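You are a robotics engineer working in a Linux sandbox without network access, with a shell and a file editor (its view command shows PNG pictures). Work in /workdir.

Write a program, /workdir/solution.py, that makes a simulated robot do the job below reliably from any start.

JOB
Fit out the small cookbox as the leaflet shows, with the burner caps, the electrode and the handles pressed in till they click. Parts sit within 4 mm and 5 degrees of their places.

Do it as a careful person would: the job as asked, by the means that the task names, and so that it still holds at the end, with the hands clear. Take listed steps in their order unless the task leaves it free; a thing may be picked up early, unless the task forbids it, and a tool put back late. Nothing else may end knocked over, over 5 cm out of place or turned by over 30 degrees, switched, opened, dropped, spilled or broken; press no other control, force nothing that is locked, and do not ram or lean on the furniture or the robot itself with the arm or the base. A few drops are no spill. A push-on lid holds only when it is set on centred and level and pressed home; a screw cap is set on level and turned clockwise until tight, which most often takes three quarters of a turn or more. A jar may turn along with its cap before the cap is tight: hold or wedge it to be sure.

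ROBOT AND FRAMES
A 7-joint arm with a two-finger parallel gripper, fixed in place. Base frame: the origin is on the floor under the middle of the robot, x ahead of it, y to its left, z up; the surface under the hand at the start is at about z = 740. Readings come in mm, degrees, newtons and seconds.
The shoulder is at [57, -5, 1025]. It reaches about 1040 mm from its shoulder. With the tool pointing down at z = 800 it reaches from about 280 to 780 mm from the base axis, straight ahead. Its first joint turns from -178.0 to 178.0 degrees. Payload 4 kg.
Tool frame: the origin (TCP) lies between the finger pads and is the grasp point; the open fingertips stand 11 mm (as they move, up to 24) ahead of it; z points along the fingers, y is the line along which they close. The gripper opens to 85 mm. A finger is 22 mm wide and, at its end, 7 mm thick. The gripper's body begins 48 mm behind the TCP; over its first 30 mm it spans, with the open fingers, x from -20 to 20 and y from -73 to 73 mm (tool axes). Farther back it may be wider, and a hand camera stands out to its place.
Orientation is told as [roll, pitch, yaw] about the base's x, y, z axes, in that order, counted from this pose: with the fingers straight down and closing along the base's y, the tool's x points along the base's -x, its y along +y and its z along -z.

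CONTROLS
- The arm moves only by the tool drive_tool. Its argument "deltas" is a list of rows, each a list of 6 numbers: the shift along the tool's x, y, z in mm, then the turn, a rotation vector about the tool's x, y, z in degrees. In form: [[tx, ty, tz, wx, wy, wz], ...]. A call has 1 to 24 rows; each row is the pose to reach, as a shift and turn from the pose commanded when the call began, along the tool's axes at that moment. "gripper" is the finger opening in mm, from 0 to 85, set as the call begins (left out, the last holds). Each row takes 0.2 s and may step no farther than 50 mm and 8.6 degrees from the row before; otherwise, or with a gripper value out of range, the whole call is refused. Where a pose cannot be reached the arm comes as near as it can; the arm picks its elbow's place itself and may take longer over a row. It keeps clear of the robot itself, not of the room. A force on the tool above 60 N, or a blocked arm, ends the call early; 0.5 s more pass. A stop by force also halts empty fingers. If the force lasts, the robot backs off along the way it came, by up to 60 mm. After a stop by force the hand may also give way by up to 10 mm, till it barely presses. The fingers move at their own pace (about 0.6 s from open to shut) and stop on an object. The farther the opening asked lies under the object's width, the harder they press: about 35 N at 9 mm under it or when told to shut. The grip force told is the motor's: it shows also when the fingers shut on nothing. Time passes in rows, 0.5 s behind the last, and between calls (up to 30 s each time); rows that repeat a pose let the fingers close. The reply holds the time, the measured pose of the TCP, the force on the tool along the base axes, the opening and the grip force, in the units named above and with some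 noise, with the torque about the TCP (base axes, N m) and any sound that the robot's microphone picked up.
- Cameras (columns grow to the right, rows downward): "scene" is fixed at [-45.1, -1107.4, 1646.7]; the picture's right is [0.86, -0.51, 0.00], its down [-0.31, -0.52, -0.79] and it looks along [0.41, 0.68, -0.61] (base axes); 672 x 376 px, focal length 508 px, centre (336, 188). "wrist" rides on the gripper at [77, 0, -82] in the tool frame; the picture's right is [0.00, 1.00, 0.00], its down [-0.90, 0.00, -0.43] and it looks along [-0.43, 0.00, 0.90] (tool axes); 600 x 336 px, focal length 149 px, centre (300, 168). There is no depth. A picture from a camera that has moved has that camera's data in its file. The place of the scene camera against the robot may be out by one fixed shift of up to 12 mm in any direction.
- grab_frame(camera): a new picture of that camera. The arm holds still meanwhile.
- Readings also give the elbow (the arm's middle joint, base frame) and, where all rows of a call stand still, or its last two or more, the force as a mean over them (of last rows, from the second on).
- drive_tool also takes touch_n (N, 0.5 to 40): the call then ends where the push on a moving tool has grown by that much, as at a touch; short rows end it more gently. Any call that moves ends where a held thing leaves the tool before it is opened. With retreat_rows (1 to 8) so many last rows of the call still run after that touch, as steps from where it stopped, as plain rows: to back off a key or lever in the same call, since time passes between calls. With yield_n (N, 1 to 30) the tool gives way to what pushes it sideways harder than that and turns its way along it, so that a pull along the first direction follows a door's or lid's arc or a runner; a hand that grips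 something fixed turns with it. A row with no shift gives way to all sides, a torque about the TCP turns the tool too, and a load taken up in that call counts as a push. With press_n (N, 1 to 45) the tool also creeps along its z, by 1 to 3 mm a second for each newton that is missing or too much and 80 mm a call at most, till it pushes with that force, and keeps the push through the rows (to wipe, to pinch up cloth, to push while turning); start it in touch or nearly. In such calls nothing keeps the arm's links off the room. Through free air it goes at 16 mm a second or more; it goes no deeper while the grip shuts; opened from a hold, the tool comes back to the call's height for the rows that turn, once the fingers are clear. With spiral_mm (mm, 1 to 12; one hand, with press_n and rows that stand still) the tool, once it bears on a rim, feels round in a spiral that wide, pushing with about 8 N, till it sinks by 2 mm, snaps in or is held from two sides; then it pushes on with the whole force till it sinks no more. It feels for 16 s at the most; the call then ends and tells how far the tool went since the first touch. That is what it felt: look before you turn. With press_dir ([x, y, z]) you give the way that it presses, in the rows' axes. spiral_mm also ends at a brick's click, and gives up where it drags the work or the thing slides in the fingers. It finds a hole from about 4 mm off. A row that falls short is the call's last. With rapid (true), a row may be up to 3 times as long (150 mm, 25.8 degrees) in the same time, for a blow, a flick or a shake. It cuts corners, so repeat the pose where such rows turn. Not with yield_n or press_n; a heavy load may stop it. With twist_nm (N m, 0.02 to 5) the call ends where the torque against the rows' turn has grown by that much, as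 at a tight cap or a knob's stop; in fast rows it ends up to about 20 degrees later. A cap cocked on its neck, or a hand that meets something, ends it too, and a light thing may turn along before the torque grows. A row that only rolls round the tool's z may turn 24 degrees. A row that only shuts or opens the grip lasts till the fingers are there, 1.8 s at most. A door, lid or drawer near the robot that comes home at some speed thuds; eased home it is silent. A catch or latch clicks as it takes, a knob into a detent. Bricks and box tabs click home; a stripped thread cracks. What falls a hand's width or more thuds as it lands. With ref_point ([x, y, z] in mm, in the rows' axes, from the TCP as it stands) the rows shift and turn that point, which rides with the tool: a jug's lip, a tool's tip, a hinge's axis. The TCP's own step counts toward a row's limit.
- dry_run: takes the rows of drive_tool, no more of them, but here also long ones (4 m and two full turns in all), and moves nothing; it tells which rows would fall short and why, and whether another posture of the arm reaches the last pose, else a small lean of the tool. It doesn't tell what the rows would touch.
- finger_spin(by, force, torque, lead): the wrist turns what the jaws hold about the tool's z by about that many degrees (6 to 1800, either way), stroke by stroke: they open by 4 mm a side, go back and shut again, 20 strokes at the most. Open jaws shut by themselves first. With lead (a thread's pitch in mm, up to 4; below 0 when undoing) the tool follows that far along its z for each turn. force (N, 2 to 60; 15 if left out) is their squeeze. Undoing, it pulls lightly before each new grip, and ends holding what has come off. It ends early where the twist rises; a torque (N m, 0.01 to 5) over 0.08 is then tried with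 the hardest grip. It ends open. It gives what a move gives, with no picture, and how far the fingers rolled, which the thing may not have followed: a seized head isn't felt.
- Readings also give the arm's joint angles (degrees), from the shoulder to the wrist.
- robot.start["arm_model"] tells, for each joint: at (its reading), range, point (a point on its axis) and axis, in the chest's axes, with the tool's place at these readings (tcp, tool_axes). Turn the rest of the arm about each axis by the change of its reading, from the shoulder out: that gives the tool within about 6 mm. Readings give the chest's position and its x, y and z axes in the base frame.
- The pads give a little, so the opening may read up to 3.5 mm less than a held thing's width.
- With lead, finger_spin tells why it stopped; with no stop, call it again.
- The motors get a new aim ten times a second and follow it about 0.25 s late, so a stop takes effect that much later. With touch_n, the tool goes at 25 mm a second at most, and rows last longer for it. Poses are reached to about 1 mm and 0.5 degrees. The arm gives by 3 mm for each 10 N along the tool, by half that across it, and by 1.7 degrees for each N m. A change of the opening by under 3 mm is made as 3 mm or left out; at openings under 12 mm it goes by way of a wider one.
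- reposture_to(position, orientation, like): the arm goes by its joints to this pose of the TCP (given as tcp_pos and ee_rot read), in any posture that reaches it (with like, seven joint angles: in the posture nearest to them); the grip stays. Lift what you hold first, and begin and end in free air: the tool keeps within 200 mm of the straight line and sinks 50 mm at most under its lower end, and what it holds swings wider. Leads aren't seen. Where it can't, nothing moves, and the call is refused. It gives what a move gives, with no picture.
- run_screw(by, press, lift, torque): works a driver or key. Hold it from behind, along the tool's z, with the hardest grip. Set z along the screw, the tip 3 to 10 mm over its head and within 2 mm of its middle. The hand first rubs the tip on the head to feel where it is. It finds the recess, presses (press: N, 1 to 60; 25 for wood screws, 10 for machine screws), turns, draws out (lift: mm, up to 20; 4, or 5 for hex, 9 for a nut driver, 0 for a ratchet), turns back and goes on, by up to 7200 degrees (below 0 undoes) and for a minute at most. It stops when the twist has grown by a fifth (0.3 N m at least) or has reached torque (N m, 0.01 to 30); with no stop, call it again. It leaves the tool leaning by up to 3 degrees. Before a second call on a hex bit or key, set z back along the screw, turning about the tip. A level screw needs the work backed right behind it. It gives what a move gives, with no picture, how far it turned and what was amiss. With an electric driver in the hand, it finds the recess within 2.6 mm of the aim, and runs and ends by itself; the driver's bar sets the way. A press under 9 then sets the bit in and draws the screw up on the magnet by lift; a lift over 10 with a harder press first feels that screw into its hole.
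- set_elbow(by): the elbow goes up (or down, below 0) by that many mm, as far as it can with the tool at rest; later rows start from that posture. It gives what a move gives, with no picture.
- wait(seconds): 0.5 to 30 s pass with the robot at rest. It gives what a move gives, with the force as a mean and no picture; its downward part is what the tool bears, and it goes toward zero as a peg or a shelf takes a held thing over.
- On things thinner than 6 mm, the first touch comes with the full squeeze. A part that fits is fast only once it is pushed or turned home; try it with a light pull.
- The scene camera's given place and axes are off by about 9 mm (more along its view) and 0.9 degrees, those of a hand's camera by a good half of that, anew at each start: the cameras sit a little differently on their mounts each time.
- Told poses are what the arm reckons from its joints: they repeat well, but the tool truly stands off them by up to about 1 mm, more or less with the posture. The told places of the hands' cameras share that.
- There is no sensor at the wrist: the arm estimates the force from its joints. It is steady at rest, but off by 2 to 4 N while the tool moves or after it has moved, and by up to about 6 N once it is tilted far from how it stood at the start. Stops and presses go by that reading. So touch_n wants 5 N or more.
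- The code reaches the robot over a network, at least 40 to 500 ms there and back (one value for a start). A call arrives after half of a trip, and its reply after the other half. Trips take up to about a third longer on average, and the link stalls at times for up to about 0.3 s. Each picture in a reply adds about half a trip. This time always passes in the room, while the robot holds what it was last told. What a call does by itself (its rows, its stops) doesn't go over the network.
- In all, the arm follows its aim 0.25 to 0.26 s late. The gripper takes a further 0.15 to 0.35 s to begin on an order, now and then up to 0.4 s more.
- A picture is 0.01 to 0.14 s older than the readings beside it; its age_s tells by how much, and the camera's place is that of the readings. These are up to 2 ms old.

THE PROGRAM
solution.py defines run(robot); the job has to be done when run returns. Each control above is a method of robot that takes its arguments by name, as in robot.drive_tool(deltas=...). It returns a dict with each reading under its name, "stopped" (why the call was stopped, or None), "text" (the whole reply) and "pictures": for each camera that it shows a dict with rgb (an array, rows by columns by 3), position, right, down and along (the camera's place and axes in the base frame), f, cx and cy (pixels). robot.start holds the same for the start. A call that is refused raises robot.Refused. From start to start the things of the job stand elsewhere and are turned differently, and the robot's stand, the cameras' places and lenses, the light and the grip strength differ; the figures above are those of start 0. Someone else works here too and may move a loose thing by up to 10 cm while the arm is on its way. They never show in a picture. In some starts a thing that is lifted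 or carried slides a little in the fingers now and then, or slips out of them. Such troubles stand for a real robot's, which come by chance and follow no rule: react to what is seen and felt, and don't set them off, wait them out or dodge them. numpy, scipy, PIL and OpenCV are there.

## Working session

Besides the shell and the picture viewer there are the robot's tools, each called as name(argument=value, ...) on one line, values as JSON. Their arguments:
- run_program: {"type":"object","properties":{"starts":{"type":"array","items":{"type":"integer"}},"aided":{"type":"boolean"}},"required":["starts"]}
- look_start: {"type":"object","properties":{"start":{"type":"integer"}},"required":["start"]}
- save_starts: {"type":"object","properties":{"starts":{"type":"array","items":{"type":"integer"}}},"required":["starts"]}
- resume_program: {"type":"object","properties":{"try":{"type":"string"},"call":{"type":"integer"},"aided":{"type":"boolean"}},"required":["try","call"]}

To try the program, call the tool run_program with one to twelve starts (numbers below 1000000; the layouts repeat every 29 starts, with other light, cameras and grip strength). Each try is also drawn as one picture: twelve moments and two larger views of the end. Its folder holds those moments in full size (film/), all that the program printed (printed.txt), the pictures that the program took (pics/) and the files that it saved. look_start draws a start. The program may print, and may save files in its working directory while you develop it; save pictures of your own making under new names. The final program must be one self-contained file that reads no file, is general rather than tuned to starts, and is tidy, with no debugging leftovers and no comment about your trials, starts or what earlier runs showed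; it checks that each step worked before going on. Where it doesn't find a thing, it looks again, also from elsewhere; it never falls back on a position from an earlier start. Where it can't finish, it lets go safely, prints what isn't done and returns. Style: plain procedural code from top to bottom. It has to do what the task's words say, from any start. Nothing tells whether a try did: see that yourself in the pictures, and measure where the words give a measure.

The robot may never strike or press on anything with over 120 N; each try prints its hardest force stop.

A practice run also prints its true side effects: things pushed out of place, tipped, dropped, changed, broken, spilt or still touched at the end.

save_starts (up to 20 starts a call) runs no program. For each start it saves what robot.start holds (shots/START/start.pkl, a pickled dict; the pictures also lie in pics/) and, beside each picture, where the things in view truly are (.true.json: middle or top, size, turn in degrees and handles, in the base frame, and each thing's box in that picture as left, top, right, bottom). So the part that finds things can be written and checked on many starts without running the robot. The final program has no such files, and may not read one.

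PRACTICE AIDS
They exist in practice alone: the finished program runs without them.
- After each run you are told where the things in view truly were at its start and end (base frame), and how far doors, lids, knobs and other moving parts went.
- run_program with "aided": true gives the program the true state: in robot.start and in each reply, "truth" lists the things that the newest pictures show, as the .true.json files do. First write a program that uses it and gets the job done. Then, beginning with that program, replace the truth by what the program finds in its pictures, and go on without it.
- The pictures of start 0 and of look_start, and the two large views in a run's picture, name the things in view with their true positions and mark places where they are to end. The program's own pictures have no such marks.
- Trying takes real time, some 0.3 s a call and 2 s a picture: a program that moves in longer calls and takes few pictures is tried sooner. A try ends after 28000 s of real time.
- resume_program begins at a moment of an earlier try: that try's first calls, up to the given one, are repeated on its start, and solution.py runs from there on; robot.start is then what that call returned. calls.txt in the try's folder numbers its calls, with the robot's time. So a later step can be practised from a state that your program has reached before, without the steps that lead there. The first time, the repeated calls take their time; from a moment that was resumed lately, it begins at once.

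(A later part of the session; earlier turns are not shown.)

```bash
cd /workdir && wc -l src/*.py && cat mk.sh && cat src/a_core.py src/b_shapes.py
```

```text
  188 src/a_core.py
  173 src/b_shapes.py
  185 src/c_vision.py
   16 src/d_find.py
  329 src/e_parts.py
  331 src/f_plan.py
  185 src/g_look.py
  280 src/h_act.py
 1687 total
cd /workdir; cat src/*.py > solution.py; [ "$1" = final ] || sed "s/@INJECT@/'$1'.split()/" dev.py >> solution.py; python -m pyflakes solution.py 2>/dev/null | head; python -c "import ast;ast.parse(open('solution.py').read())" && wc -l solution.py
"""Fits out the small cookbox: burners, caps, tube, electrode, tents, grates and handles.

Poses are 4x4 matrices in the base frame; lengths are in mm and angles in degrees.
"""
from functools import cache
from itertools import product
from types import SimpleNamespace

import cv2
import numpy as np
from numpy.linalg import inv, norm
from scipy.ndimage import map_coordinates
from scipy.spatial import ConvexHull
from scipy.spatial.transform import Rotation

S = SimpleNamespace()                       # all that is known about the robot and the table

DOWN = np.diag([-1.0, 1.0, -1.0, 1.0])      # fingers straight down, closing along y
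UPPER_ARM, FOREARM, HAND = 420.8, 314.4, 309.5
CONTRAST = np.array([[0.33, 1.5, 0], [0.34, -1.5, -1.5], [0.33, 0, 1.5]])      # rgb to light, red, blue
CELL = 2
PLAN = np.moveaxis(np.mgrid[-420:420:CELL, -680:680:CELL, :1][..., 0], 0, -1)    # map cells around the cookbox
POSE_NOISE = np.diag(np.square([0.35, 0.35, 0.35, 0.2, 0.2, 0.2]))


# ---------------------------------------------------------------- poses

def shift(x=0.0, y=0.0, z=0.0):
    pose = np.eye(4)
    pose[:3, 3] = x, y, z
    return pose


def turn(x=0.0, y=0.0, z=0.0):
    """The rotation by this rotation vector."""
    pose = np.eye(4)
    pose[:3, :3] = cv2.Rodrigues(np.radians([x, y, z], dtype=float))[0]
    return pose


def rotvec(pose):
    return Rotation.from_matrix(pose[..., :3, :3]).as_rotvec(degrees=True)


def apply(pose, points):
    """Points carried by one pose or by a stack of poses."""
    points = np.asarray(points, float)
    place = pose[..., :3, 3] if points.ndim == 1 else pose[..., None, :3, 3]
    return points @ np.swapaxes(pose[..., :3, :3], -1, -2) + place


def nudged(pose, step):
    """The pose shifted by step[:3] and turned in place by step[3:], in the outer axes."""
    result = turn(*step[3:]) @ pose
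    result[:3, 3] = pose[:3, 3] + step[:3]
    return result


def between(start, end):
    """The step that nudges one pose into the other."""
    return np.r_[end[:3, 3] - start[:3, 3], rotvec(end @ inv(start))]


def around(pose, axes=np.eye(4), **ranges):
    """A stack of poses near this one: x, y, z shift along the axes, roll, pitch, yaw turn about them.

    Each range is (extent either way, step).
    """
    values = [np.arange(-extent, extent + step / 2, step)
              for extent, step in (ranges.get(name, (0, 1)) for name in ("x", "y", "z", "roll", "pitch", "yaw"))]
    shifts, turns = (np.array(list(product(*three))) @ axes[:3, :3].T for three in (values[:3], values[3:]))
    poses = np.repeat([turn(*angles) @ pose for angles in turns], len(shifts), axis=0)
    poses[:, :3, 3] = pose[:3, 3] + np.tile(shifts, (len(turns), 1))
    return poses


def wrapped(angle):
    return (angle + 180) % 360 - 180


def unit(vectors):
    return vectors / np.maximum(norm(vectors, axis=-1, keepdims=True), 1e-9)


def lean_and_yaw(pose):
    """Splits a rotation into a yaw followed by a lean about a level axis."""
    axis = np.cross([0, 0, 1], pose[:3, 2])
    lean = unit(axis) * np.degrees(np.arctan2(norm(axis), pose[2, 2]))
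    level = turn(*-lean) @ pose
    return lean, np.degrees(np.arctan2(level[1, 0], level[0, 0]))


# ---------------------------------------------------------------- the arm

def bearing(points):
    """Direction and level distance from the shoulder."""
    d = np.asarray(points)[..., :2] - S.shoulder[:2]
    return np.degrees(np.arctan2(d[..., 1], d[..., 0])), norm(d, axis=-1)


def arm_cost(poses):
    """How awkward tool poses are with the elbow up; infinite where they are out of reach."""
    along = poses[:, :3, 2]
    wrist = poses[:, :3, 3] - HAND * along - S.shoulder
    span = norm(wrist, axis=1)
    fold = (span ** 2 + FOREARM ** 2 - UPPER_ARM ** 2) / (2 * span * FOREARM)
    slope = np.arcsin(wrist[:, 2] / span) - np.arccos(np.clip(fold, -1, 1))
    outward = unit(wrist * [1, 1, 0])
    forearm = outward * np.cos(slope)[:, None] + np.outer(np.sin(slope), [0, 0, 1])
    bend = np.degrees(np.arccos(np.clip((forearm * along).sum(1), -1, 1)))
    side = np.cross([0, 0, 1], outward)
    hinge = np.cross(forearm, along)
    crook = (hinge * side).sum(1)
    hinge = hinge + 0.5 * side
    roll = np.degrees(np.arctan2((hinge * poses[:, :3, 0]).sum(1), -(hinge * poses[:, :3, 1]).sum(1)))
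    cost = (roll / 160) ** 2 + np.maximum(abs(roll) - 150, 0) / 4
    cost += np.maximum(span - 705, 0) / 10 + np.maximum(275 - span, 0) / 12 + 6 * np.maximum(0.35 - crook, 0)
    return np.where((span > 251) & (span < 727) & (bend < 113) & (crook > 0.1), cost, np.inf)


def read(reply, aim=None):
    """Takes in a reply and updates the estimate of the pose that the arm is commanded to."""
    S.reply = reply
    S.tool = shift(*reply["tcp_pos"])
    S.tool[:3, :3] = Rotation.from_euler("xyz", reply["ee_rot"], degrees=True).as_matrix()
    S.tool = S.tool @ DOWN
    S.gap = reply["finger_gap"]
    S.heard += " ".join(line for line in reply["text"].splitlines() if line.startswith("heard"))
    miss = np.zeros(6) if aim is None else between(aim, S.tool)
    if aim is None or reply["stopped"] or norm(miss[:3]) > 6 or norm(miss[3:]) > 3:
        S.aim, S.doubt = S.tool, POSE_NOISE
        return False
    lever = np.eye(6)
    lever[:3, 3:] = np.radians(np.cross(np.eye(3), aim[:3, 3] - S.aim[:3, 3]).T)
    doubt = lever @ S.doubt @ lever.T + 0.01 * POSE_NOISE
    gain = doubt @ inv(doubt + POSE_NOISE * (1 + (norm(reply["ft_force"]) / 6) ** 4))
    S.aim, S.doubt = nudged(aim, gain @ miss), doubt - gain @ doubt
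    return True


def rows_for(poses):
    steps = [inv(S.aim) @ pose for pose in poses]
    return [np.r_[step[:3, 3], rotvec(step)].tolist() for step in steps]


def drive(poses, **options):
    """Runs through the poses, one per row. True if the arm got to the last of them."""
    for first in range(0, len(poses), 24):
        part = poses[first:first + 24]
        if not read(S.robot.drive_tool(deltas=rows_for(part), **options), part[-1]):
            return False
    return True


def line(start, end, step=40.0):
    change = between(start, end)
    count = int(max(norm(change[:3]) / step, norm(change[3:]) / 7)) + 1
    return [nudged(start, change * (k + 1) / count) for k in range(count)]


def move(goal, step=40.0, **options):
    return drive(line(S.aim, goal, step), **options)


def set_gap(gap):
    drive([S.aim] * 2, gripper=float(np.clip(gap, 0, 85)))


def swing(start, goal):
    """Poses from start to goal that turn the hand the way round that its last joint allows."""
    (lean0, yaw0), (lean1, yaw1) = lean_and_yaw(start @ DOWN), lean_and_yaw(goal @ DOWN)
    middle0, middle1 = (bearing(apply(pose, [0, 0, -HAND]))[0] - 180 for pose in (start, goal))
    roll = S.reply["joint angles"][6]
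    yaw0 = middle0 + roll + wrapped(yaw0 - middle0 - roll)
    yaw1 = middle1 + wrapped(yaw1 - middle1)
    way = goal[:3, 3] - start[:3, 3]
    count = int(max(norm(way) / 38, np.hypot(yaw1 - yaw0, norm(lean1 - lean0)) / 6.8)) + 1
    nearest = min(260, bearing(start[:3, 3])[1], bearing(goal[:3, 3])[1])
    poses = []
    for part in np.arange(1, count + 1) / count:
        place = start[:3, 3] + part * way
        out = place[:2] - S.shoulder[:2]
        place[:2] += unit(out) * max(0, nearest - norm(out))
        lean, yaw = lean0 + part * (lean1 - lean0), yaw0 + part * (yaw1 - yaw0)
        poses.append(shift(*place) @ turn(*lean) @ turn(z=yaw) @ DOWN)
    return poses


# ---------------------------------------------------------------- shapes, as unions of convex solids

def block(x0, x1, y0, y1, z0, z1):
    return np.array(list(product((x0, x1), (y0, y1), (z0, z1))), float)


def ring(x, y, radius, z, sides=20):
    angles = np.arange(sides) * 2 * np.pi / sides
    return np.c_[x + radius * np.cos(angles), y + radius * np.sin(angles), np.full(sides, z)]


def oblong(x0, x1, y0, y1, z):
    return np.array([[x0, y0, z], [x1, y0, z], [x1, y1, z], [x0, y1, z]], float)


def post(x, y, radius, z0, z1):
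    return np.r_[ring(x, y, radius, z0), ring(x, y, radius, z1)]


def rod(y, z, radius, x0, x1):
    return post(y, z, radius, x0, x1)[:, [2, 0, 1]]


def rounded(corners, radius):
    ball = np.concatenate([ring(0, 0, np.cos(a), np.sin(a), 12) for a in np.radians(range(-90, 91, 30))])
    core = corners - radius * np.sign(corners - corners.mean(0))
    return np.unique((core[:, None] + radius * ball).reshape(-1, 3).round(6), axis=0)


def make_shape(solids, marks=(), spacing=2.5):
    """Face planes, edge samples and skin samples of solids; marks are outlines on upward faces."""
    planes, edges, skin = [], [], []
    for corners in solids:
        hull = ConvexHull(corners)
        normals = hull.equations[:, :3]
        planes.append(np.unique(hull.equations.round(5), axis=0))
        for i, triangle in enumerate(corners[hull.simplices]):
            n = int(np.ptp(triangle, axis=0).max() / spacing) + 1
            a, b = np.triu_indices(n + 1)
            skin.append(np.c_[a, b - a, n - b] @ triangle / n)
            edges += [(*np.delete(triangle, k, 0), normals[i], normals[j])
                      for k, j in enumerate(hull.neighbors[i]) if j > i and normals[i] @ normals[j] < 0.9999]
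    for mark in marks:
        edges += [(a, b, (0, 0, 1), (0, 0, 0.5)) for a, b in zip(mark, np.roll(mark, 1, 0))]
    samples = []
    for a, b, left, right in edges:
        n = max(1, int(norm(b - a) / spacing))
        samples += [(a + (b - a) * (k + 0.5) / n, (b - a) / n, left, right) for k in range(n)]
    points, along, left, right = np.array(samples).swapaxes(0, 1)
    corners = np.concatenate(solids)
    skin = np.concatenate([corners, points, *skin])
    skin = skin[np.unique((skin / spacing / 1.5).round(), axis=0, return_index=True)[1]]
    return SimpleNamespace(solids=solids, planes=planes, corners=corners, skin=skin, points=points, along=along,
                           left=left, right=right, sharp=(left * right).sum(1) < 0.8,
                           radius=norm(corners, axis=1).max())


def box_shape():
    """The cookbox: origin on the table under its middle, x to its back, y to its left."""
    solids = [block(-108.7, 108.7, -139.7, 139.7, 12.2, 14.6), post(-42.1, 0, 9.7, 14, 26.2)]
    marks = [ring(-42.1, 0, 3.8, 26.2)]
    for s in (1, -1):
        solids += [block(s * 104.3, s * 108.7, -139.7, 139.7, 12.2, 90.2),      # walls
                   block(-108.7, 108.7, s * 135.3, s * 139.7, 12.2, 90.2),
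                   rod(s * 106.5, 90.2, 2.05, -139.7, 139.7)[:, [1, 0, 2]],      # rim
                   rod(s * 137.4, 90.2, 2.05, -108.7, 108.7),
                   block(-36, 36, s * 139.7, s * 166.1, 67.8, 77.4),            # handle bracket
                   block(s * 87.7, s * 104.3, -135.3, 135.3, 48.5, 53),       # tent ledge
                   block(-104.3, 104.3, s * 128.2, s * 135.3, 75.6, 81),      # grate ledges
                   block(s * 99.7, s * 104.3, -135.3, 135.3, 75.6, 81),
                   block(57.3, 80.2, s * 60.5, s * 83.7, 14, 35.1),             # post and peg
                   post(68.5, s * 72, 2.2, 35, 48.5),
                   block(-75.9, -68.3, s * 59, s * 85, 14, 25.2),               # beds of cradle and fork
                   block(12.5, 27.3, s * 33.2, s * 38.8, 14, 29.7)]
        marks.append(oblong(-25.2, 25.2, s * 152, s * 158.4, 77.4))
        for t in (1, -1):
            solids += [block(-75.9, -68.3, s * 72 + t * 13.1, s * 72 + t * 17.7, 14, 41.6),
                       block(19.9 + t * 7.4, 19.9 + t * 11.7, s * 33.2, s * 38.8, 14, 39)]
            solids += [block(s * 89.4, s * 104.3, t * y - 1.5, t * y + 1.5, 52, 60.7) for y in (25.2, 46.8, 97.3)]
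    return make_shape(solids, marks, 4)


@cache
def hand_shape(gap):
    """The gripper with its linkage, camera and wrist, in the tool frame."""
    half, tip = gap / 2, fingertip(gap)
    crank = np.arcsin(37 / 57.5) - np.arcsin((half - 5.7) / 57.5)
    inner, outer = (half + 7.5, tip - 44.5), (half + 25.5, tip - 51)
    knuckle = (30.6 + 31.5 * np.cos(crank) + 3.8 * np.sin(crank), -83.5 + 31.5 * np.sin(crank) - 3.8 * np.cos(crank))
    links = (([inner, (half + 6, tip - 22)], 5.5, 8), ([inner, outer], 5.5, 13.5),
             ([inner, (13.2, -77.5)], 6, 19.5), ([outer, knuckle, (30.6, -83.5)], 6.5, 13.5))
    finger = [block(-11, 11, half, half + 7.5, tip - 38, tip)]
    finger += [np.concatenate([rod(y, z, radius, -width, width) for y, z in joints]) for joints, radius, width in links]
    body = [np.r_[oblong(-22, 22, -14, 14, -56), post(0, 0, 39, -66, -150)],
            post(0, 0, 48, -150, -350), block(40, 98, -22, 22, -73, -135)]
    return make_shape(finger + [solid * [1, -1, 1] for solid in finger] + body, spacing=4)


def pads_shape(gap):
    """The finger pads as the camera sees them, with their rounded tips and the brackets behind them."""
    half, tip = gap / 2, fingertip(gap)
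    ends = [post(x, tip - 4.5, 4.5, half, half + 6.5)[:, [0, 2, 1]] for x in (-6.5, 6.5)]
    finger = [np.concatenate([*ends, oblong(-11, 11, half, half + 6.5, tip - 37)]),
              np.r_[oblong(-8, 8, half + 6, half + 8, tip - 11), block(-8, 8, half + 6, half + 12.5, tip - 19, tip - 44)]]
    return make_shape(finger + [solid * [1, -1, 1] for solid in finger], spacing=1.5)


def fingertip(gap):
    """How far the fingertips stand ahead of the TCP."""
    return np.sqrt(57.5 ** 2 - (gap / 2 - 5.7) ** 2) - 33


def crossing(planes, origins, ways):
    """Where lines enter and leave a convex solid; they miss it where entry lies beyond exit."""
    rate = ways @ planes[:, :3].T
    at = -(origins @ planes[:, :3].T + planes[:, 3] + 0.05) / np.where(abs(rate) < 1e-9, 1e-9, rate)
    return np.where(rate < -1e-9, at, -1e9).max(-1), np.where(rate < -1e-9, 1e9, at).min(-1)


SHAPES = {
    "box": box_shape(),
    "burner": make_shape(
        [np.r_[rod(0, 0, 11.4, -81, -57), rod(0, 0, 9, -83, -52.2)], np.r_[rod(0, 0, 8.3, -52.5, 46), rod(0, 0, 3.7, 56, 56)],
         block(52, 82.2, -11, 11, -1, 1.8)], [ring(70.8, 0, 3.5, 1.8)]),
    "cap": make_shape([np.r_[post(0, 0, 7.75, -8.6, 7.5), ring(0, 0, 6.9, 9)]]),
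    "tube": make_shape([block(-58, 58, -5.6, 5.6, -6.7, 6.8)]),
    "electrode": make_shape(
        [np.r_[post(0, 0, 6.9, -10.5, 9.6), ring(0, 0, 5.1, 12.9)], post(0, 0, 3.6, -19.7, -10), post(0, 0, 1, 12, 20)]),
    "tent": make_shape(
        [np.array([(x, s * y, z) for x in (-96.8, 96.8) for y, z in ((0, 12.3), (0, 10.5), (21.8, -2.8), (21.8, -4.6))])
         for s in (1, -1)] + [block(-96.8, 96.8, s * 20.3, s * 21.8, -12.1, -2.8) for s in (1, -1)]),
    "grate": make_shape(
        [block(s * 97.7, s * 102.2, -66.3, 66.3, -4.6, 4.1) for s in (1, -1)]
        + [block(-97.7, 97.7, y - 2.3, y + 2.3, -4.6, 4.1) for y in 25.6 * np.arange(-2.5, 3)], spacing=4),
    "handle": make_shape([rounded(block(-44.7, 44.7, -9.8, 9.8, -5.6, 16.6), 4.8), block(-25, 25, -1.6, 1.6, -16.7, -5)]),
    "handle rack": make_shape(
        [block(-158, 158, -22.3, 22.3, 0, 17.2)], [oblong(x - 26, x + 26, -2.9, 2.9, 17.2) for x in (-81.7, 77.5)], 4),
    "burner rack": make_shape(
        [block(-63, 63, -45.5, 45.5, 0, 4.2)] + [block(x - 5, x + 5, -45.5, 45.5, 4, 10) for x in (-47, 37)]
        + [block(x - 5, x + 5, *y, 4, 20.5) for x in (-47, 37) for y in ((-45.5, -36.5), (-17.3, 17.3), (36.5, 45.5))]),
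}


SHELL = make_shape([block(-110, 110, -141, 141, 5, 92), block(-36, 36, -167, 167, 67, 78)], spacing=50)
ON_SIDE = shift(z=10) @ turn(x=90)

# For each kind: how many there are, their colour and the height at which it shows best, how far off
# their height may be, the fit that is beyond doubt, and the ways in which they come to rest.
KINDS = {kind: SimpleNamespace(count=count, colour=colour, height=height, rise=rise, sure=sure, rests=rests)
         for kind, count, colour, height, rise, sure, rests in (
    ("grate", 2, "black", 6, 0.02, 0.36, [shift(z=5)]),
    ("tent", 3, "glossy", 6, 0.02, 0.44, [shift(z=12.4), shift(z=10) @ turn(x=145), shift(z=10) @ turn(x=-145)]),
    ("burner", 2, "steel", 15, 4.5, 0.33, [shift(z=10.5) @ turn(z=yaw) @ turn(y=0.8) for yaw in (0, 180)]),
    ("handle", 2, "black", 15, 4.5, 0.48, [shift(z=17), ON_SIDE, turn(z=180) @ ON_SIDE, shift(z=17) @ turn(x=180)]),
    ("handle rack", 1, "wood", 15, 0.02, 0.3, [turn(z=yaw) for yaw in (0, 180)]),
    ("burner rack", 1, "wood", 6, 0.02, 0.27, [turn(z=yaw) for yaw in range(0, 360, 90)]),
    ("tube", 1, "copper", 6, 4.5, 0.35, [shift(z=7)]),
    ("cap", 2, "brass", 6, 4.5, 0.35,
     [shift(z=8.75)] + [shift(z=-2) @ turn(z=yaw) @ ON_SIDE for yaw in range(0, 180, 45)]),
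    ("electrode", 1, "white", 30, 4.5, 0.26,
     [shift(z=20)] + [shift(z=-3) @ turn(z=yaw) @ ON_SIDE for yaw in range(0, 360, 45)]))}

# The steps of the leaflet: each kind's places in the cookbox, and the turn after which a part is the same again.
LEAFLET = {"burner": ([shift(-2.2, y, 37.8) for y in (72, -72)], 360),
           "cap": ([shift(68.5, y, 48) for y in (72, -72)], 30),
           "tube": ([shift(19.9, 0, 37.8) @ turn(z=90)], 180),
           "electrode": ([shift(-42.1, 0, 37)], 30),
           "tent": ([shift(0, y, 66) for y in (0, 72, -72)], 180),
           "grate": ([shift(0, y, 86.9) for y in (67.5, -67.5)], 180),
           "handle": ([shift(0, y, 83) for y in (155.2, -155.2)], 180)}
CLICKING = {"cap": 3, "electrode": 3, "handle": 4}      # parts that click, and how far over their seats the press begins
```

```bash
cd /workdir && cat src/c_vision.py src/d_find.py
```

```text
# ---------------------------------------------------------------- pictures

def make_thing(kind, pose):
    return SimpleNamespace(kind=kind, shape=SHAPES[kind], pose=pose, seat=None, score=0)


def without(things, left_out):
    return [thing for thing in things if not any(thing is other for other in left_out)]


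def best_of(things):
    return max(things, key=lambda thing: thing.score)


def make_view(picture):
    told = shift(*picture["position"])
    told[:3, :3] = Rotation.from_matrix(np.c_[picture["right"], picture["down"], picture["along"]]).as_matrix()
    return SimpleNamespace(told=told, tool=S.tool, gap=S.gap, focal=picture["f"], clear=None,
                           middle=np.array([picture["cx"], picture["cy"]]) - 0.5,
                           rgb=cv2.GaussianBlur(picture["rgb"].astype(np.float32), (0, 0), 0.6))


def photo():
    view = make_view(S.robot.grab_frame(camera="wrist")["pictures"]["wrist"])
    mask_hand(view)
    return view


def project(view, points):
    """Pixel places of points; those behind the camera land far outside the picture."""
    seen = apply(inv(view.told @ S.mount), points)
    depth = seen[..., 2:]
    return np.where(depth > 5, view.focal * seen[..., :2] / np.maximum(depth, 5) + view.middle, -999)


def sample(image, pixels, method=cv2.INTER_LINEAR):
    """Values of an image at pixel places."""
    count = pixels.size // 2
    values = cv2.remap(image, np.resize(pixels.astype(np.float32), (count // 256 + 1, 256, 2)), None, method)
    return values.reshape(-1, *image.shape[2:])[:count].reshape(pixels.shape[:-1] + image.shape[2:])


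def paint(image, pixels, value, margin=0):
    """Fills the convex hull of some pixel places, widened by a margin."""
    outline = cv2.convexHull(pixels.round().astype(np.int32))
    cv2.fillConvexPoly(image, outline, value)
    cv2.polylines(image, [outline], True, value, max(1, 2 * margin))


def mask_hand(view, margin=2):
    """Notes which pixels of a view the gripper leaves clear."""
    view.clear = np.zeros(view.rgb.shape[:2], np.uint8)
    view.clear[3:-3, 3:-3] = 1
    for solid in hand_shape(round(view.gap)).solids[:-2]:
        pixels = project(view, apply(view.tool, np.maximum(solid, [-99, -99, -72])))
        paint(view.clear, pixels[pixels[:, 1] > 0], 0, margin)


def in_sight(view, points, others):
    """Which points lie in the picture and are hidden neither by the gripper nor by other things."""
    seen = sample(view.clear, project(view, points), cv2.INTER_NEAREST) > 0
    for other in others:
        local = apply(inv(other.pose), points[seen])
        ways = unit((inv(other.pose) @ view.told @ S.mount)[:3, 3] - local)
        near = np.flatnonzero(norm(np.cross(local, ways), axis=1) < other.shape.radius)
        free = np.ones(len(local), bool)
        for planes in other.shape.planes:
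            enter, leave = crossing(planes, local[near], ways[near])
            hit = np.maximum(enter, 0.3) < leave
            free[near[hit]], near = False, near[~hit]
        seen[seen] = free
    return seen


# ---------------------------------------------------------------- fitting shapes to edges

def shown_edges(thing, view, others, outline):
    """Indices of the edge samples that a view shows; with outline, only those against the background."""
    shape = thing.shape
    ways = unit((inv(thing.pose) @ view.told @ S.mount)[:3, 3] - shape.points)
    left, right = (ways * shape.left).sum(1) > 0, (ways * shape.right).sum(1) > 0
    index = np.flatnonzero((left != right) | (left & right & shape.sharp & (not outline)))
    for planes in shape.planes if outline else ():
        enter, leave = crossing(planes, shape.points[index], ways[index])
        index = index[enter > leave]
    return index[in_sight(view, apply(thing.pose, shape.points[index]), [thing, *others])]


def match_edges(thing, view, index, reach):
    """Looks across each edge sample for the picture's edge, up to reach pixels away.

    Gives the points, the pixels by which they move per mm, the offsets found and their weights.
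    """
    points = apply(thing.pose, thing.shape.points[index])
    pixels = project(view, points)
    rates = project(view, points[:, None] + 0.01 * np.eye(3)) * 100 - 100 * pixels[:, None]
    along = np.einsum("ni,nij->nj", thing.shape.along[index] @ thing.pose[:3, :3].T, rates)
    length, along = norm(along, axis=1), unit(along)
    across = along[:, ::-1] * [1, -1]
    steps = np.arange(-reach - 1, reach + 1.01, 0.5)
    lines = pixels[:, None] + steps[:, None] * across[:, None]
    strips = [sample(view.rgb, lines + side * along[:, None], cv2.INTER_CUBIC) / S.table_colour @ CONTRAST
              for side in (-0.7, 0.7)]
    profile = (strips[0] + strips[1]) / 2
    slope = norm(profile[:, 2:] - profile[:, :-2], axis=2)
    before, here, after = slope[:, :-2], slope[:, 1:-1], slope[:, 2:]
    askew = norm(strips[0] - strips[1], axis=2)[:, 2:-2]
    light = np.maximum(profile[:, 2:-2, 0], 0) + 0.15
    strength = (here > before) * (here >= after) * (here - 0.5 * askew) / light
    best = np.arange(len(index)), (strength * light ** 0.6 * np.exp(-1.1 * (steps[2:-2] / reach) ** 2)).argmax(1)
    fine = 0.25 * (before - after)[best] / np.minimum((before - 2 * here + after)[best], -1e-6)
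    return SimpleNamespace(points=points, rates=np.einsum("nij,nj->ni", rates, across), length=np.minimum(length, 4) / 2,
                           offsets=steps[2:-2][best[1]] + np.clip(fine, -0.25, 0.25),
                           weights=np.clip((strength[best] - 0.025) / 0.12, 0, 1))


def fit(thing, views, spread, reaches=(3, 2, 1.5), others=(), axes=np.eye(4), trust=0):
    """Moves a thing till its edges match the views, and returns the share of them that is borne out.

    spread tells how far it may be off, as shifts along and turns about the given axes.
    With trust, the camera mount is corrected too, and the views count that much toward it.
    """
    prior = np.diag(1 / np.square([*spread, *[1e-4] * 6]))
    if trust:
        prior[6:, 6:] = S.mount_certainty / trust
    moved = np.zeros(12)
    for reach in reaches:
        rows, matches = [], []
        for view in views:
            index = shown_edges(thing, view, others, reach > 3)
            if len(index):
                match, lens = match_edges(thing, view, index, reach), view.told @ S.mount
                swings = [np.radians(np.cross(match.points - pose[:3, 3], match.rates)) for pose in (thing.pose, lens)]
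                rows.append(np.c_[match.rates @ axes[:3, :3], swings[0] @ axes[:3, :3],
                                  -match.rates @ lens[:3, :3], -swings[1] @ lens[:3, :3]])
                matches.append((match.offsets, match.weights, match.length))
        if not rows:
            return 0.0
        rows, (offsets, weights, length) = np.concatenate(rows), np.concatenate(matches, axis=1)
        step = np.zeros(12)
        for scale in reach * np.array([1, 0.6, 0.4, 0.3, 0.25, 0.25, 0.25]):
            weighted = rows.T * weights * length / (1 + ((offsets - rows @ step) / scale) ** 2)
            step = np.linalg.solve(weighted @ rows + prior, weighted @ offsets - prior @ moved)
        moved += step
        thing.pose = nudged(thing.pose, (step[:6].reshape(2, 3) @ axes[:3, :3].T).ravel())
        S.mount = S.mount @ nudged(np.eye(4), step[6:] * bool(trust))
    if trust:
        S.mount_certainty = trust * inv(inv(weighted @ rows + prior)[6:, 6:])
    return np.average(weights * np.exp(-((offsets - rows @ step) / 0.9) ** 2), weights=length)


def edge_merit(thing, views, poses, others=(), outline=True, reach=1.5):
    """For poses near a thing's own, how much contrast the views show across its edges, up to reach pixels away."""
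    merit = np.zeros(len(poses))
    for view in views:
        index = shown_edges(thing, view, others, outline)
        stride = len(index) // (150 if outline else 400) + 1
        if len(index):
            points, along = thing.shape.points[index[::stride]], thing.shape.along[index[::stride]]
            pixels = project(view, apply(poses, points))
            across = unit(project(view, apply(poses, points + along)) - pixels)[..., ::-1] * [reach, -reach]
            left, right = (sample(view.rgb, pixels + side) / S.table_colour @ CONTRAST for side in (across, -across))
            contrast = norm(left - right, axis=2) / (left[..., 0] + right[..., 0] + 0.3)
            merit += (np.tanh(4 * contrast) * sample(view.clear, pixels, cv2.INTER_NEAREST)).sum(1)
    return merit


def scan(thing, views, poses, others=(), outline=True):
    """Puts a thing at whichever of these nearby poses lays its edges best on those of the views."""
    merit = edge_merit(thing, views, poses, others, outline)
    thing.pose = poses[merit.argmax()] if merit.any() else thing.pose


def breed(thing, poses, merit, spreads, count):
    """Moves a thing to a pose of high merit, by scattering the best poses so far by each spread in turn."""
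    levers = norm(thing.shape.corners[:, [[1, 2], [0, 2], [0, 1]]], axis=2).max(0)
    for spread in spreads:
        steps = np.tile(np.eye(4), (count, 1, 1))
        steps[:, :3, :3] = Rotation.from_rotvec(S.random.normal(0, spread, (count, 3)) / (levers + 8)).as_matrix()
        steps[:, :3, 3] = S.random.normal(0, spread, (count, 3)) * S.random.choice([0.2, 0.6, 1.5], (count, 3))
        poses = np.r_[poses, np.resize(poses, steps.shape) @ steps]
        poses = poses[np.argsort(-merit(poses))[:count // 20]]
        thing.pose = poses[0]


def calibrate_on_fingers(views):
    """Finds how the camera sits on its mount from the open fingers, which stay put in all these views."""
    still = SimpleNamespace(**vars(views[0]))
    offsets = [between(inv(still.tool) @ still.told, inv(view.tool) @ view.told) for view in views]
    S.camera = nudged(inv(still.tool) @ still.told, np.mean(offsets, axis=0))
    still.told, still.clear = S.camera, np.ones_like(still.clear)
    still.rgb = np.percentile([view.rgb for view in views], 80, axis=0).astype(np.float32)
    pads = SimpleNamespace(shape=pads_shape(still.gap), pose=np.eye(4))
    links = SimpleNamespace(shape=make_shape(hand_shape(round(still.gap)).solids[3:9:5]), pose=np.eye(4))
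    S.mount, S.mount_certainty = np.eye(4), np.diag(1 / np.square([5, 5, 6, 0.5, 0.5, 0.5]))
    scan(pads, [still], around(pads.pose, S.camera, x=(14, 2), y=(14, 2), z=(24, 3)), [links])
    scan(pads, [still], around(pads.pose, S.camera, x=(3, 1), y=(3, 1), z=(4, 1)), [links])
    S.mount, pads.pose = inv(pads.pose @ S.camera) @ S.camera, np.eye(4)
    return fit(pads, [still], [1e-4] * 6, (3, 2, 1.5, 1.5), [links], trust=4)
```

```bash
cd /workdir && cat src/e_parts.py
```

```text
# ---------------------------------------------------------------- finding things

def tints(rgb):
    """How much colours look like each material (0: not, 1: fully), judged against the table's colour."""
    red, light, blue = np.moveaxis(np.log((np.maximum(rgb, 0) + 8) / (S.table_colour + 8)), -1, 0)
    red, blue = red - light, blue - light
    shares = {"black": (-light - 0.35) / 0.55,
              "grey": np.minimum((blue - 0.02) / 0.06, (-light - 0.2) / 0.25),
              "steel": np.minimum((blue - 0.02) / 0.06, (light + 1.1) / 0.3),
              "white": np.minimum(blue / 0.09, (light + 0.6) / 0.3),
              "copper": (red + 0.3 * np.minimum(blue, 0) - 0.07) / 0.12,
              "brass": (-blue - red - 0.1) / 0.2,
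              "wood": np.minimum((red - 0.3 * blue) / 0.08, (0.7 - red + blue) / 0.1),
              "paper": (blue - 0.02) / 0.07,
              "card": (-blue - 0.14) / 0.07}
    shares["glossy"] = np.maximum(shares["black"], np.minimum(shares["steel"], 0.8))
    return {name: np.clip(share, -0.4, 1.4).astype(np.float32) for name, share in shares.items()}


def disc(radius):
    return cv2.getStructuringElement(cv2.MORPH_ELLIPSE, (2 * radius + 1, 2 * radius + 1))


def on_plan(pose, points):
    """Column and row of points on the map of the table."""
    return (apply(inv(S.frame) @ pose, points) - PLAN[0, 0])[..., 1::-1] / CELL


def shell():
    """The cookbox as a plain solid, which is all that matters for things outside it."""
    return SimpleNamespace(shape=SHELL, pose=S.box.pose)


def in_box(pose):
    """Whether a place lies in the cookbox or on top of it."""
    x, y, z = abs(inv(S.box.pose) @ pose)[:3, 3]
    return x < 110 and y < (168 if z > 60 else 140)


def neighbours(thing):
    """The things that may hide this one."""
    near = [other for other in S.things if other is not thing
            and norm(other.pose[:3, 3] - thing.pose[:3, 3]) < other.shape.radius + thing.shape.radius + 30]
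    return near + [S.box if in_box(thing.pose) else shell()]


def apart(one, other):
    """The width of the gap between two things."""
    points, others = (apply(thing.pose, thing.shape.skin[::4]) for thing in (one, other))
    return norm(points[:, None] - others, axis=2).min()


def overhead(views, height, farthest=700):
    """The map of the table at some height, as each cell's three best views show it, and where it is seen."""
    points = apply(S.frame, PLAN + [0, 0, height])
    coarse = points[1::2, 1::2].reshape(-1, 3)
    weights = np.zeros((len(views) + 2, len(coarse)))
    for view, weight in zip(views, weights):
        ways = view.told[:3, 3] - coarse
        weight += ways[:, 2] / (ways * ways).sum(1)
        weight[weight < 1 / farthest] = 0
        weight[weight > 0] *= in_sight(view, coarse[weight > 0], [shell()])
    order = np.argsort(-weights, axis=0)[:3]
    weights = np.take_along_axis(weights, order, 0)
    order = np.where(weights[0] > 0, np.where(weights > 0.45 * weights[0], order, order[0]), -1)
    order = order.reshape(3, len(points) // 2, -1).repeat(2, 1).repeat(2, 2)
    colours = np.full((3, *points.shape), S.table_colour, np.float32)
    for k, view in enumerate(views):
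        cells = np.nonzero(order == k)
        colours[cells] = sample(view.rgb, project(view, points[cells[1:]]))
    return colours, order[0] >= 0


def map_table(views):
    """Notes where the table top extends, and where tall things stand on it behind the cookbox."""
    colours = cv2.blur(overhead(views, 0)[0].mean(0), (3, 3))
    distant = cv2.blur(overhead(views, 0, 1500)[0].mean(0), (3, 3))
    x, y = PLAN[..., 0], PLAN[..., 1]
    along_x, along_y = (norm(step, axis=2) for step in np.gradient(np.log(colours + 8) @ CONTRAST, axis=(0, 1)))
    front = x[(np.percentile(along_x, 35, axis=1) * (x[:, 0] < -130) * (x[:, 0] > -400)).argmax(), 0]
    ends = np.percentile(along_y[(x[:, 0] > front) & (x[:, 0] < 100)], 20, axis=0)
    right, left = (y[0, (ends * (side * y[0] > 450)).argmax()] for side in (-1, 1))
    S.top = np.uint8((x > front) & (y > right) & (y < left))
    tall = np.zeros_like(S.top)
    for tint, size, margin in (tints(colours)["paper"], 33, 13), (tints(distant)["card"], 17, 25):
        patches = cv2.morphologyEx(np.uint8((tint > 0.5) & (x > 120)), cv2.MORPH_CLOSE, disc(2)) & S.top
        tall |= cv2.dilate(cv2.morphologyEx(patches, cv2.MORPH_OPEN, np.ones((size, size))), np.ones((3, margin)))
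    depth = CELL * np.cumsum(np.maximum.accumulate(tall), axis=0, dtype=float)
    S.tall = np.where((y < right - 40) | (y > left + 40), 900, np.minimum(3 * depth, 270))


def best_matches(tint, free, room, shape, rest, count):
    """Spots in some room on the table where the top view of a shape covers a tint and has none around it."""
    size = int(shape.radius / CELL) + 6
    layers = np.float32([tint * free, free])
    best, best_yaw = np.zeros(tint.shape), np.zeros(tint.shape)
    for yaw in np.linspace(0, 180, int(shape.radius / 6) * 2 if shape.radius > 30 else 1, endpoint=False):
        inside = np.zeros((2 * size + 1, 2 * size + 1), np.float32)
        for solid in shape.solids:
            paint(inside, apply(turn(z=yaw) @ rest, solid)[:, 1::-1] / CELL + size, 1)
        rim = cv2.dilate(inside, disc(4)) - inside
        (fill, shown), (spill, beside) = ([cv2.filter2D(layer, -1, part / part.sum()) for layer in layers]
                                          for part in (inside, rim))
        score = (fill - shown * spill / (beside + 0.01)) * np.minimum(1.5 * beside, 1) * room
        best_yaw[score > best], best = yaw, np.maximum(score, best)
    spots = []
    while len(spots) < count and best.max() > 0.2:
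        cell = np.unravel_index(best.argmax(), best.shape)
        spots.append(S.frame @ shift(*PLAN[cell]) @ turn(z=best_yaw[cell]))
        paint(best, on_plan(spots[-1] @ rest, shape.corners), 0, 3)
    return spots


def view_worth(thing, view):
    """The share of a thing that a view shows, over its distance in dm."""
    skin = apply(thing.pose, thing.shape.skin[::len(thing.shape.skin) // 60 + 1])
    others = [other for other in neighbours(thing) if other.shape.radius > 150]
    return (100 * in_sight(view, skin, others) / norm(skin - view.told[:3, 3], axis=1)).mean()


def best_views(thing, views, least=0.11):
    worth = np.array([view_worth(thing, view) for view in views])
    return [views[k] for k in np.argsort(-worth)[:4] if worth[k] > least]


def colour_share(thing, views):
    """How well the colour of its kind fills a thing's outline."""
    colour, others = KINDS[thing.kind].colour, neighbours(thing)
    core = np.concatenate([solid.mean(0) + share * (solid - solid.mean(0))
                           for solid in thing.shape.solids for share in (0.2, 0.45, 0.7)])
    core, shares = apply(thing.pose, core), [0]
    for view in views:
        shares += list(tints(sample(view.rgb, project(view, core[in_sight(view, core, others)])))[colour])
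    return np.clip(shares, 0, 1).mean()


def refit(thing, views, rise=None, tilt=0.05):
    """Fits a thing that lies about right, and scores how well the views bear it out."""
    spread = (5, 5, rise or KINDS[thing.kind].rise, tilt, tilt, 5)
    support = fit(thing, views, spread, (3, 2, 1.5), neighbours(thing))
    thing.score = support * colour_share(thing, views) / KINDS[thing.kind].sure * (1 if thing.pose[2, 2] > 0.5 else 0.88)
    return thing


def settle(kind, spot, views):
    """The thing near this spot on the table, in whichever of its rests the views bear out best."""
    rise, swivel = KINDS[kind].rise, min(20, 350 / SHAPES[kind].radius)
    ranges = dict(x=(15, 3), y=(9, 3), z=(rise, 4.5), yaw=(swivel, swivel / 2))
    if "rack" in kind:
        ranges = dict(x=(36, 3), y=(30, 3))
        spot = spot @ turn(z=-wrapped(4 * lean_and_yaw(inv(S.frame) @ spot)[1]) / 4)
    tries = [make_thing(kind, spot @ shift(z=rise) @ rest) for rest in KINDS[kind].rests]
    views = best_views(tries[0], views)
    for thing in tries:
        scan(thing, views, around(thing.pose, spot, **ranges), neighbours(thing), outline="rack" not in kind)
    return best_of(refit(thing, views) for thing in tries)


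def update_things(views):
    """Checks the loose things that the views show well, and looks in them for those that are missing."""
    maps = cache(lambda height: overhead(views, height))
    for kind, facts in KINDS.items():
        found = [thing for thing in S.things if thing.kind == kind and not in_box(thing.pose) and best_views(thing, views, 0.3)]
        S.things = without(S.things, found)
        found = [refit(thing, best_views(thing, views), 0.02) for thing in found]
        count = facts.count - sum(thing.kind == kind for thing in S.things)
        if sum(thing.score > 1 for thing in found) < count:
            colours, seen = maps(facts.height)
            free = np.uint8(seen)
            for thing in S.things:
                if thing.score > 0.7 and ("rack" not in thing.kind or "rack" in kind):
                    paint(free, on_plan(thing.pose, thing.shape.corners), 0, 0 if "rack" in kind else 2)
            room = S.top & cv2.erode(np.uint8(S.tall == 0), disc(3 + facts.height // 2))
            for thing in S.mistaken:
                if thing.kind == kind:
                    paint(room, on_plan(thing.pose, 0.3 * thing.shape.corners), 0, 5)
            tint = np.average(np.sort(tints(colours)[facts.colour], axis=0), 0, (2, 2, 1))
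            for spot in best_matches(tint, free, room, SHAPES[kind], facts.rests[0], count + min(len(views), 7)):
                if sum(thing.score > 1 for thing in distinct(found)) < count:
                    found.append(settle(kind, spot, views))
        S.things += [thing for thing in distinct(found)[:count] if thing.score > 0.35]


def distinct(things):
    """These things, the best first, without those that take up the room of a better one."""
    kept = []
    for thing in sorted(things, key=lambda thing: -thing.score):
        points = apply(thing.pose, 0.7 * thing.shape.skin[::5])
        inside = np.zeros(len(points), bool)
        for other in kept + [other for other in S.things if other.score > 0.7 and "rack" not in other.kind + thing.kind]:
            inside |= (abs(apply(inv(other.pose), points)) < other.shape.corners.max(0) + [1, 1, 10]).all(1)
        if inside.mean() < 0.3:
            kept.append(thing)
    return kept


def slot_roll(thing, views):
    """By how much a burner or the tube is rolled further than its pose has it, going by its row of slots."""
    rolls, along = np.arange(-180, 180, 5), np.arange(-42, 42, 0.75)
    normals = np.c_[0 * rolls, -np.sin(np.radians(rolls)), np.cos(np.radians(rolls))]
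    points = apply(thing.pose, (9 if thing.kind == "burner" else 7) * normals[:, None] + np.outer(along, [1, 0, 0]))
    waves = np.exp(2j * np.pi * np.outer(along, 1 / np.arange(4.4, 6.6, 0.1)))
    ripple, total = np.zeros(len(rolls)), np.full(len(rolls), 8.0)
    for view in views:
        facing = (unit(view.told[:3, 3] - points) * (normals @ thing.pose[:3, :3].T)[:, None]).sum(2)
        weights = np.maximum(facing - 0.2, 0) * in_sight(view, points.reshape(-1, 3), neighbours(thing)).reshape(facing.shape)
        light = np.log(sample(view.rgb, project(view, points)).mean(2) + 8)
        ripple += abs((weights * (light - cv2.blur(light, (9, 1)))) @ waves).max(1)
        total += weights.sum(1)
    ripple /= total
    peak = np.maximum(ripple - 0.5 * ripple.max(), 0) @ np.exp(1j * np.radians(rolls))
    return np.angle(peak, deg=True), ripple.max()


def hole_end(cap, views):
    """Above 0 where the views show a cap's hole in the end that its pose has for the top."""
    votes = 0
    for view, end in product(views, (1, -1)):
        points = apply(cap.pose, np.r_[ring(0, 0, 1, 9.2 * end), ring(0, 0, 5, 9.2 * end)])
        facing = unit(view.told[:3, 3] - points[0]) @ cap.pose[:3, 2] * end
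        if facing > 0.3 and in_sight(view, points, neighbours(cap)).mean() > 0.9:
            middle, rim = np.median(np.log(sample(view.rgb, project(view, points))[:, 0] + 8).reshape(2, -1), axis=1)
            votes += end * facing * np.clip(rim - middle - 0.25, -0.25, 0.5)
    return votes


def turn_to_match(part, views):
    """Among the poses that give a part much the same outline, takes the one that its details bear out."""
    if part.kind in ("burner", "tube"):
        for _ in range(2):
            roll, ripple = slot_roll(part, views)
            roll = 90 * round(roll / 90) if part.kind == "tube" else roll
            part.pose = part.pose @ turn(x=roll if ripple > 0.008 else 180 * (part.pose[2, 2] > 0))
            refit(part, views, 2, 1 if part.kind == "burner" else 0.05)
    if part.kind == "burner" or (part.kind == "electrode" and part.pose[2, 2] < 0.8):
        other = realign(make_thing(part.kind, part.pose @ (turn(z=180) if part.kind == "burner" else turn(y=180))), views, 1)
        if other.score > 1.04 * part.score:
            part.pose, part.score = other.pose, other.score
    if (part.kind == "grate" and part.pose[2, 2] < 0) or (part.kind == "cap" and hole_end(part, views) > 0):
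        part.pose = part.pose @ turn(y=180)
    if part.kind in ("cap", "electrode"):
        part.pose = part.pose @ turn(z=-np.degrees(np.arctan2(*part.pose[2, :2])))


def realign(thing, views, tilt=0.05):
    """Refits a thing, and tries it further along its own axes, where repeated edges may have misled the fit."""
    refit(thing, views, 1 if tilt > 1 else None, tilt)
    for ranges in dict(x=(3, 1), y=(28, 1)), dict(x=(24, 1), y=(3, 1)):
        trial = make_thing(thing.kind, thing.pose)
        scan(trial, views, around(thing.pose, thing.pose, **ranges), neighbours(thing))
        if refit(trial, views, 1 if tilt > 1 else None, tilt).score > thing.score:
            thing.pose, thing.score = trial.pose, trial.score
    return thing


def polished(kind, pose, views, spreads=(4, 3, 2, 1.5, 1), count=600):
    """A part fitted from a pose that may be tilted any way and be off by about the first of these spreads."""
    thing = make_thing(kind, pose)
    others = neighbours(thing)
    for reach, part in (2.5, spreads[:-2]), (1.5, spreads[-2:]):
        breed(thing, [thing.pose], lambda poses: edge_merit(thing, views, poses, others, reach=reach), part, count)
    return refit(refit(thing, views, 3, 6), views, 3, 6)


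def changes(view, before):
    """A map of where a view of the cookbox differs from an earlier one from the same place."""
    pixels = (np.float32(project(seen, apply(seen.box, oblong(-100, 100, -100, 100, 50)))) for seen in (before, view))
    old = cv2.warpPerspective(before.rgb, cv2.getPerspectiveTransform(*pixels), view.clear.shape[::-1])
    new, old = (np.log(cv2.GaussianBlur(rgb, (0, 0), 0.7) + 10) @ CONTRAST for rgb in (view.rgb, old))
    old += np.median(new - old, axis=(0, 1))
    return np.tanh(5 * norm(new - np.clip(new, cv2.erode(old, disc(1)), cv2.dilate(old, disc(1))), axis=2))


def hunt(kind, views, cues, place):
    """The best guess at a part that may lie any way near a place, from maps of where each view hints at it."""
    map_heights()
    corner = shift(*place[:2] - 200, S.frame[2, 3]) @ np.diag([5, 5, 5, 1])
    cells = apply(corner, np.moveaxis(np.mgrid[:81, :81, :30], 0, -1))
    space, free = np.full(cells.shape[:3], -0.6), clearance(shift(z=3), cells[..., None, :]) > 0
    free &= sample(S.top, on_plan(shift(), cells), cv2.INTER_NEAREST) > 0
    seen = np.array([in_sight(view, cells[free], [S.box, *S.things]) for view in views])
    hints = np.array([np.log(0.05 + 2 * sample(cue, project(view, cells[free]))) for view, cue in zip(views, cues)])
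    space[free] = np.maximum((hints * seen).sum(0) / (seen.sum(0) + 1.5), -0.3) * np.where(seen.sum(0) > 1, 1, 0.3)
    best, rough, shape = make_thing(kind, shift(*place)), make_thing(kind, None), SHAPES[kind]
    core = 0.9 * S.random.choice(shape.skin, 150)

    def filling(poses):
        return map_coordinates(space, apply(inv(corner) @ poses, core).T, order=1, cval=-0.6).mean(0)

    for _ in range(4):
        chance = np.maximum(space.ravel(), 0.001) ** 4
        poses = np.array([shift(*spot) @ turn(z=S.random.uniform(0, 360)) @ turn(*rotvec(S.random.choice(KINDS[kind].rests)))
                          for spot in S.random.choice(cells.reshape(-1, 3), 3000, p=chance / chance.sum())])
        breed(rough, poses, lambda poses: filling(poses) - poses[:, 2, 3] / 500,
              np.geomspace(2 + shape.radius / 10, 1.5, 14), 2000)
        level = rough.pose @ turn(x=np.degrees(np.arctan2(-rough.pose[2, 1], rough.pose[2, 2])))
        poses = [rough.pose @ turn(x=roll) for roll in (0, 180)]
        poses += [level @ turn(z=yaw) @ turn(x=roll) for yaw in range(0, LEAFLET[kind][1], 180) for roll in range(0, 360, 45)]
        tries = [polished(kind, pose, views, (3, 2, 1.5, 1), 200) for pose in poses if filling(pose) > filling(rough.pose) - 0.25]
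        tries = sorted(tries, key=lambda thing: -thing.score)[:3]
        tries = [realign(best_of([thing, polished(kind, thing.pose, views)]), views, 3) for thing in tries]
        for thing in tries:
            thing.score *= np.clip(0.7 + 2 * filling(thing.pose), 0, 1.1)
        best = best_of([best, *tries])
        if best.score > 1.35:
            break
        tried = (abs(apply(inv(rough.pose), cells)) < shape.corners.max(0) + 6).all(-1)
        space[tried & (space > 0)] *= min(best_of(tries).score, 0.8)
    return best


def study(part, views):
    """Refines the pose of a part from close views, and adds it to the things that are known."""
    S.things = without(S.things, [part])
    realign(part, views, 3 if in_box(part.pose) else 0.05)
    propped = in_box(part.pose) or any(apart(part, other) < 7 for other in neighbours(part)[:-1] + [S.box])
    if propped:
        tilted = polished(part.kind, part.pose, views)
        tilt = norm(between(part.pose, tilted.pose)[3:5])
        if tilted.score > 1.08 * part.score and (tilt > 200 / part.shape.radius or in_box(part.pose)):
            part.pose, part.score = tilted.pose, tilted.score
    turn_to_match(part, views)
    foot = apply(inv(S.frame) @ part.pose, part.shape.corners)[:, 2].min() - (15 if in_box(part.pose) else 0.3)
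    if foot < 2 or not propped:
        part.pose = shift(z=-foot) @ part.pose
        refit(part, views, 0.02)
    S.things.append(part)
```

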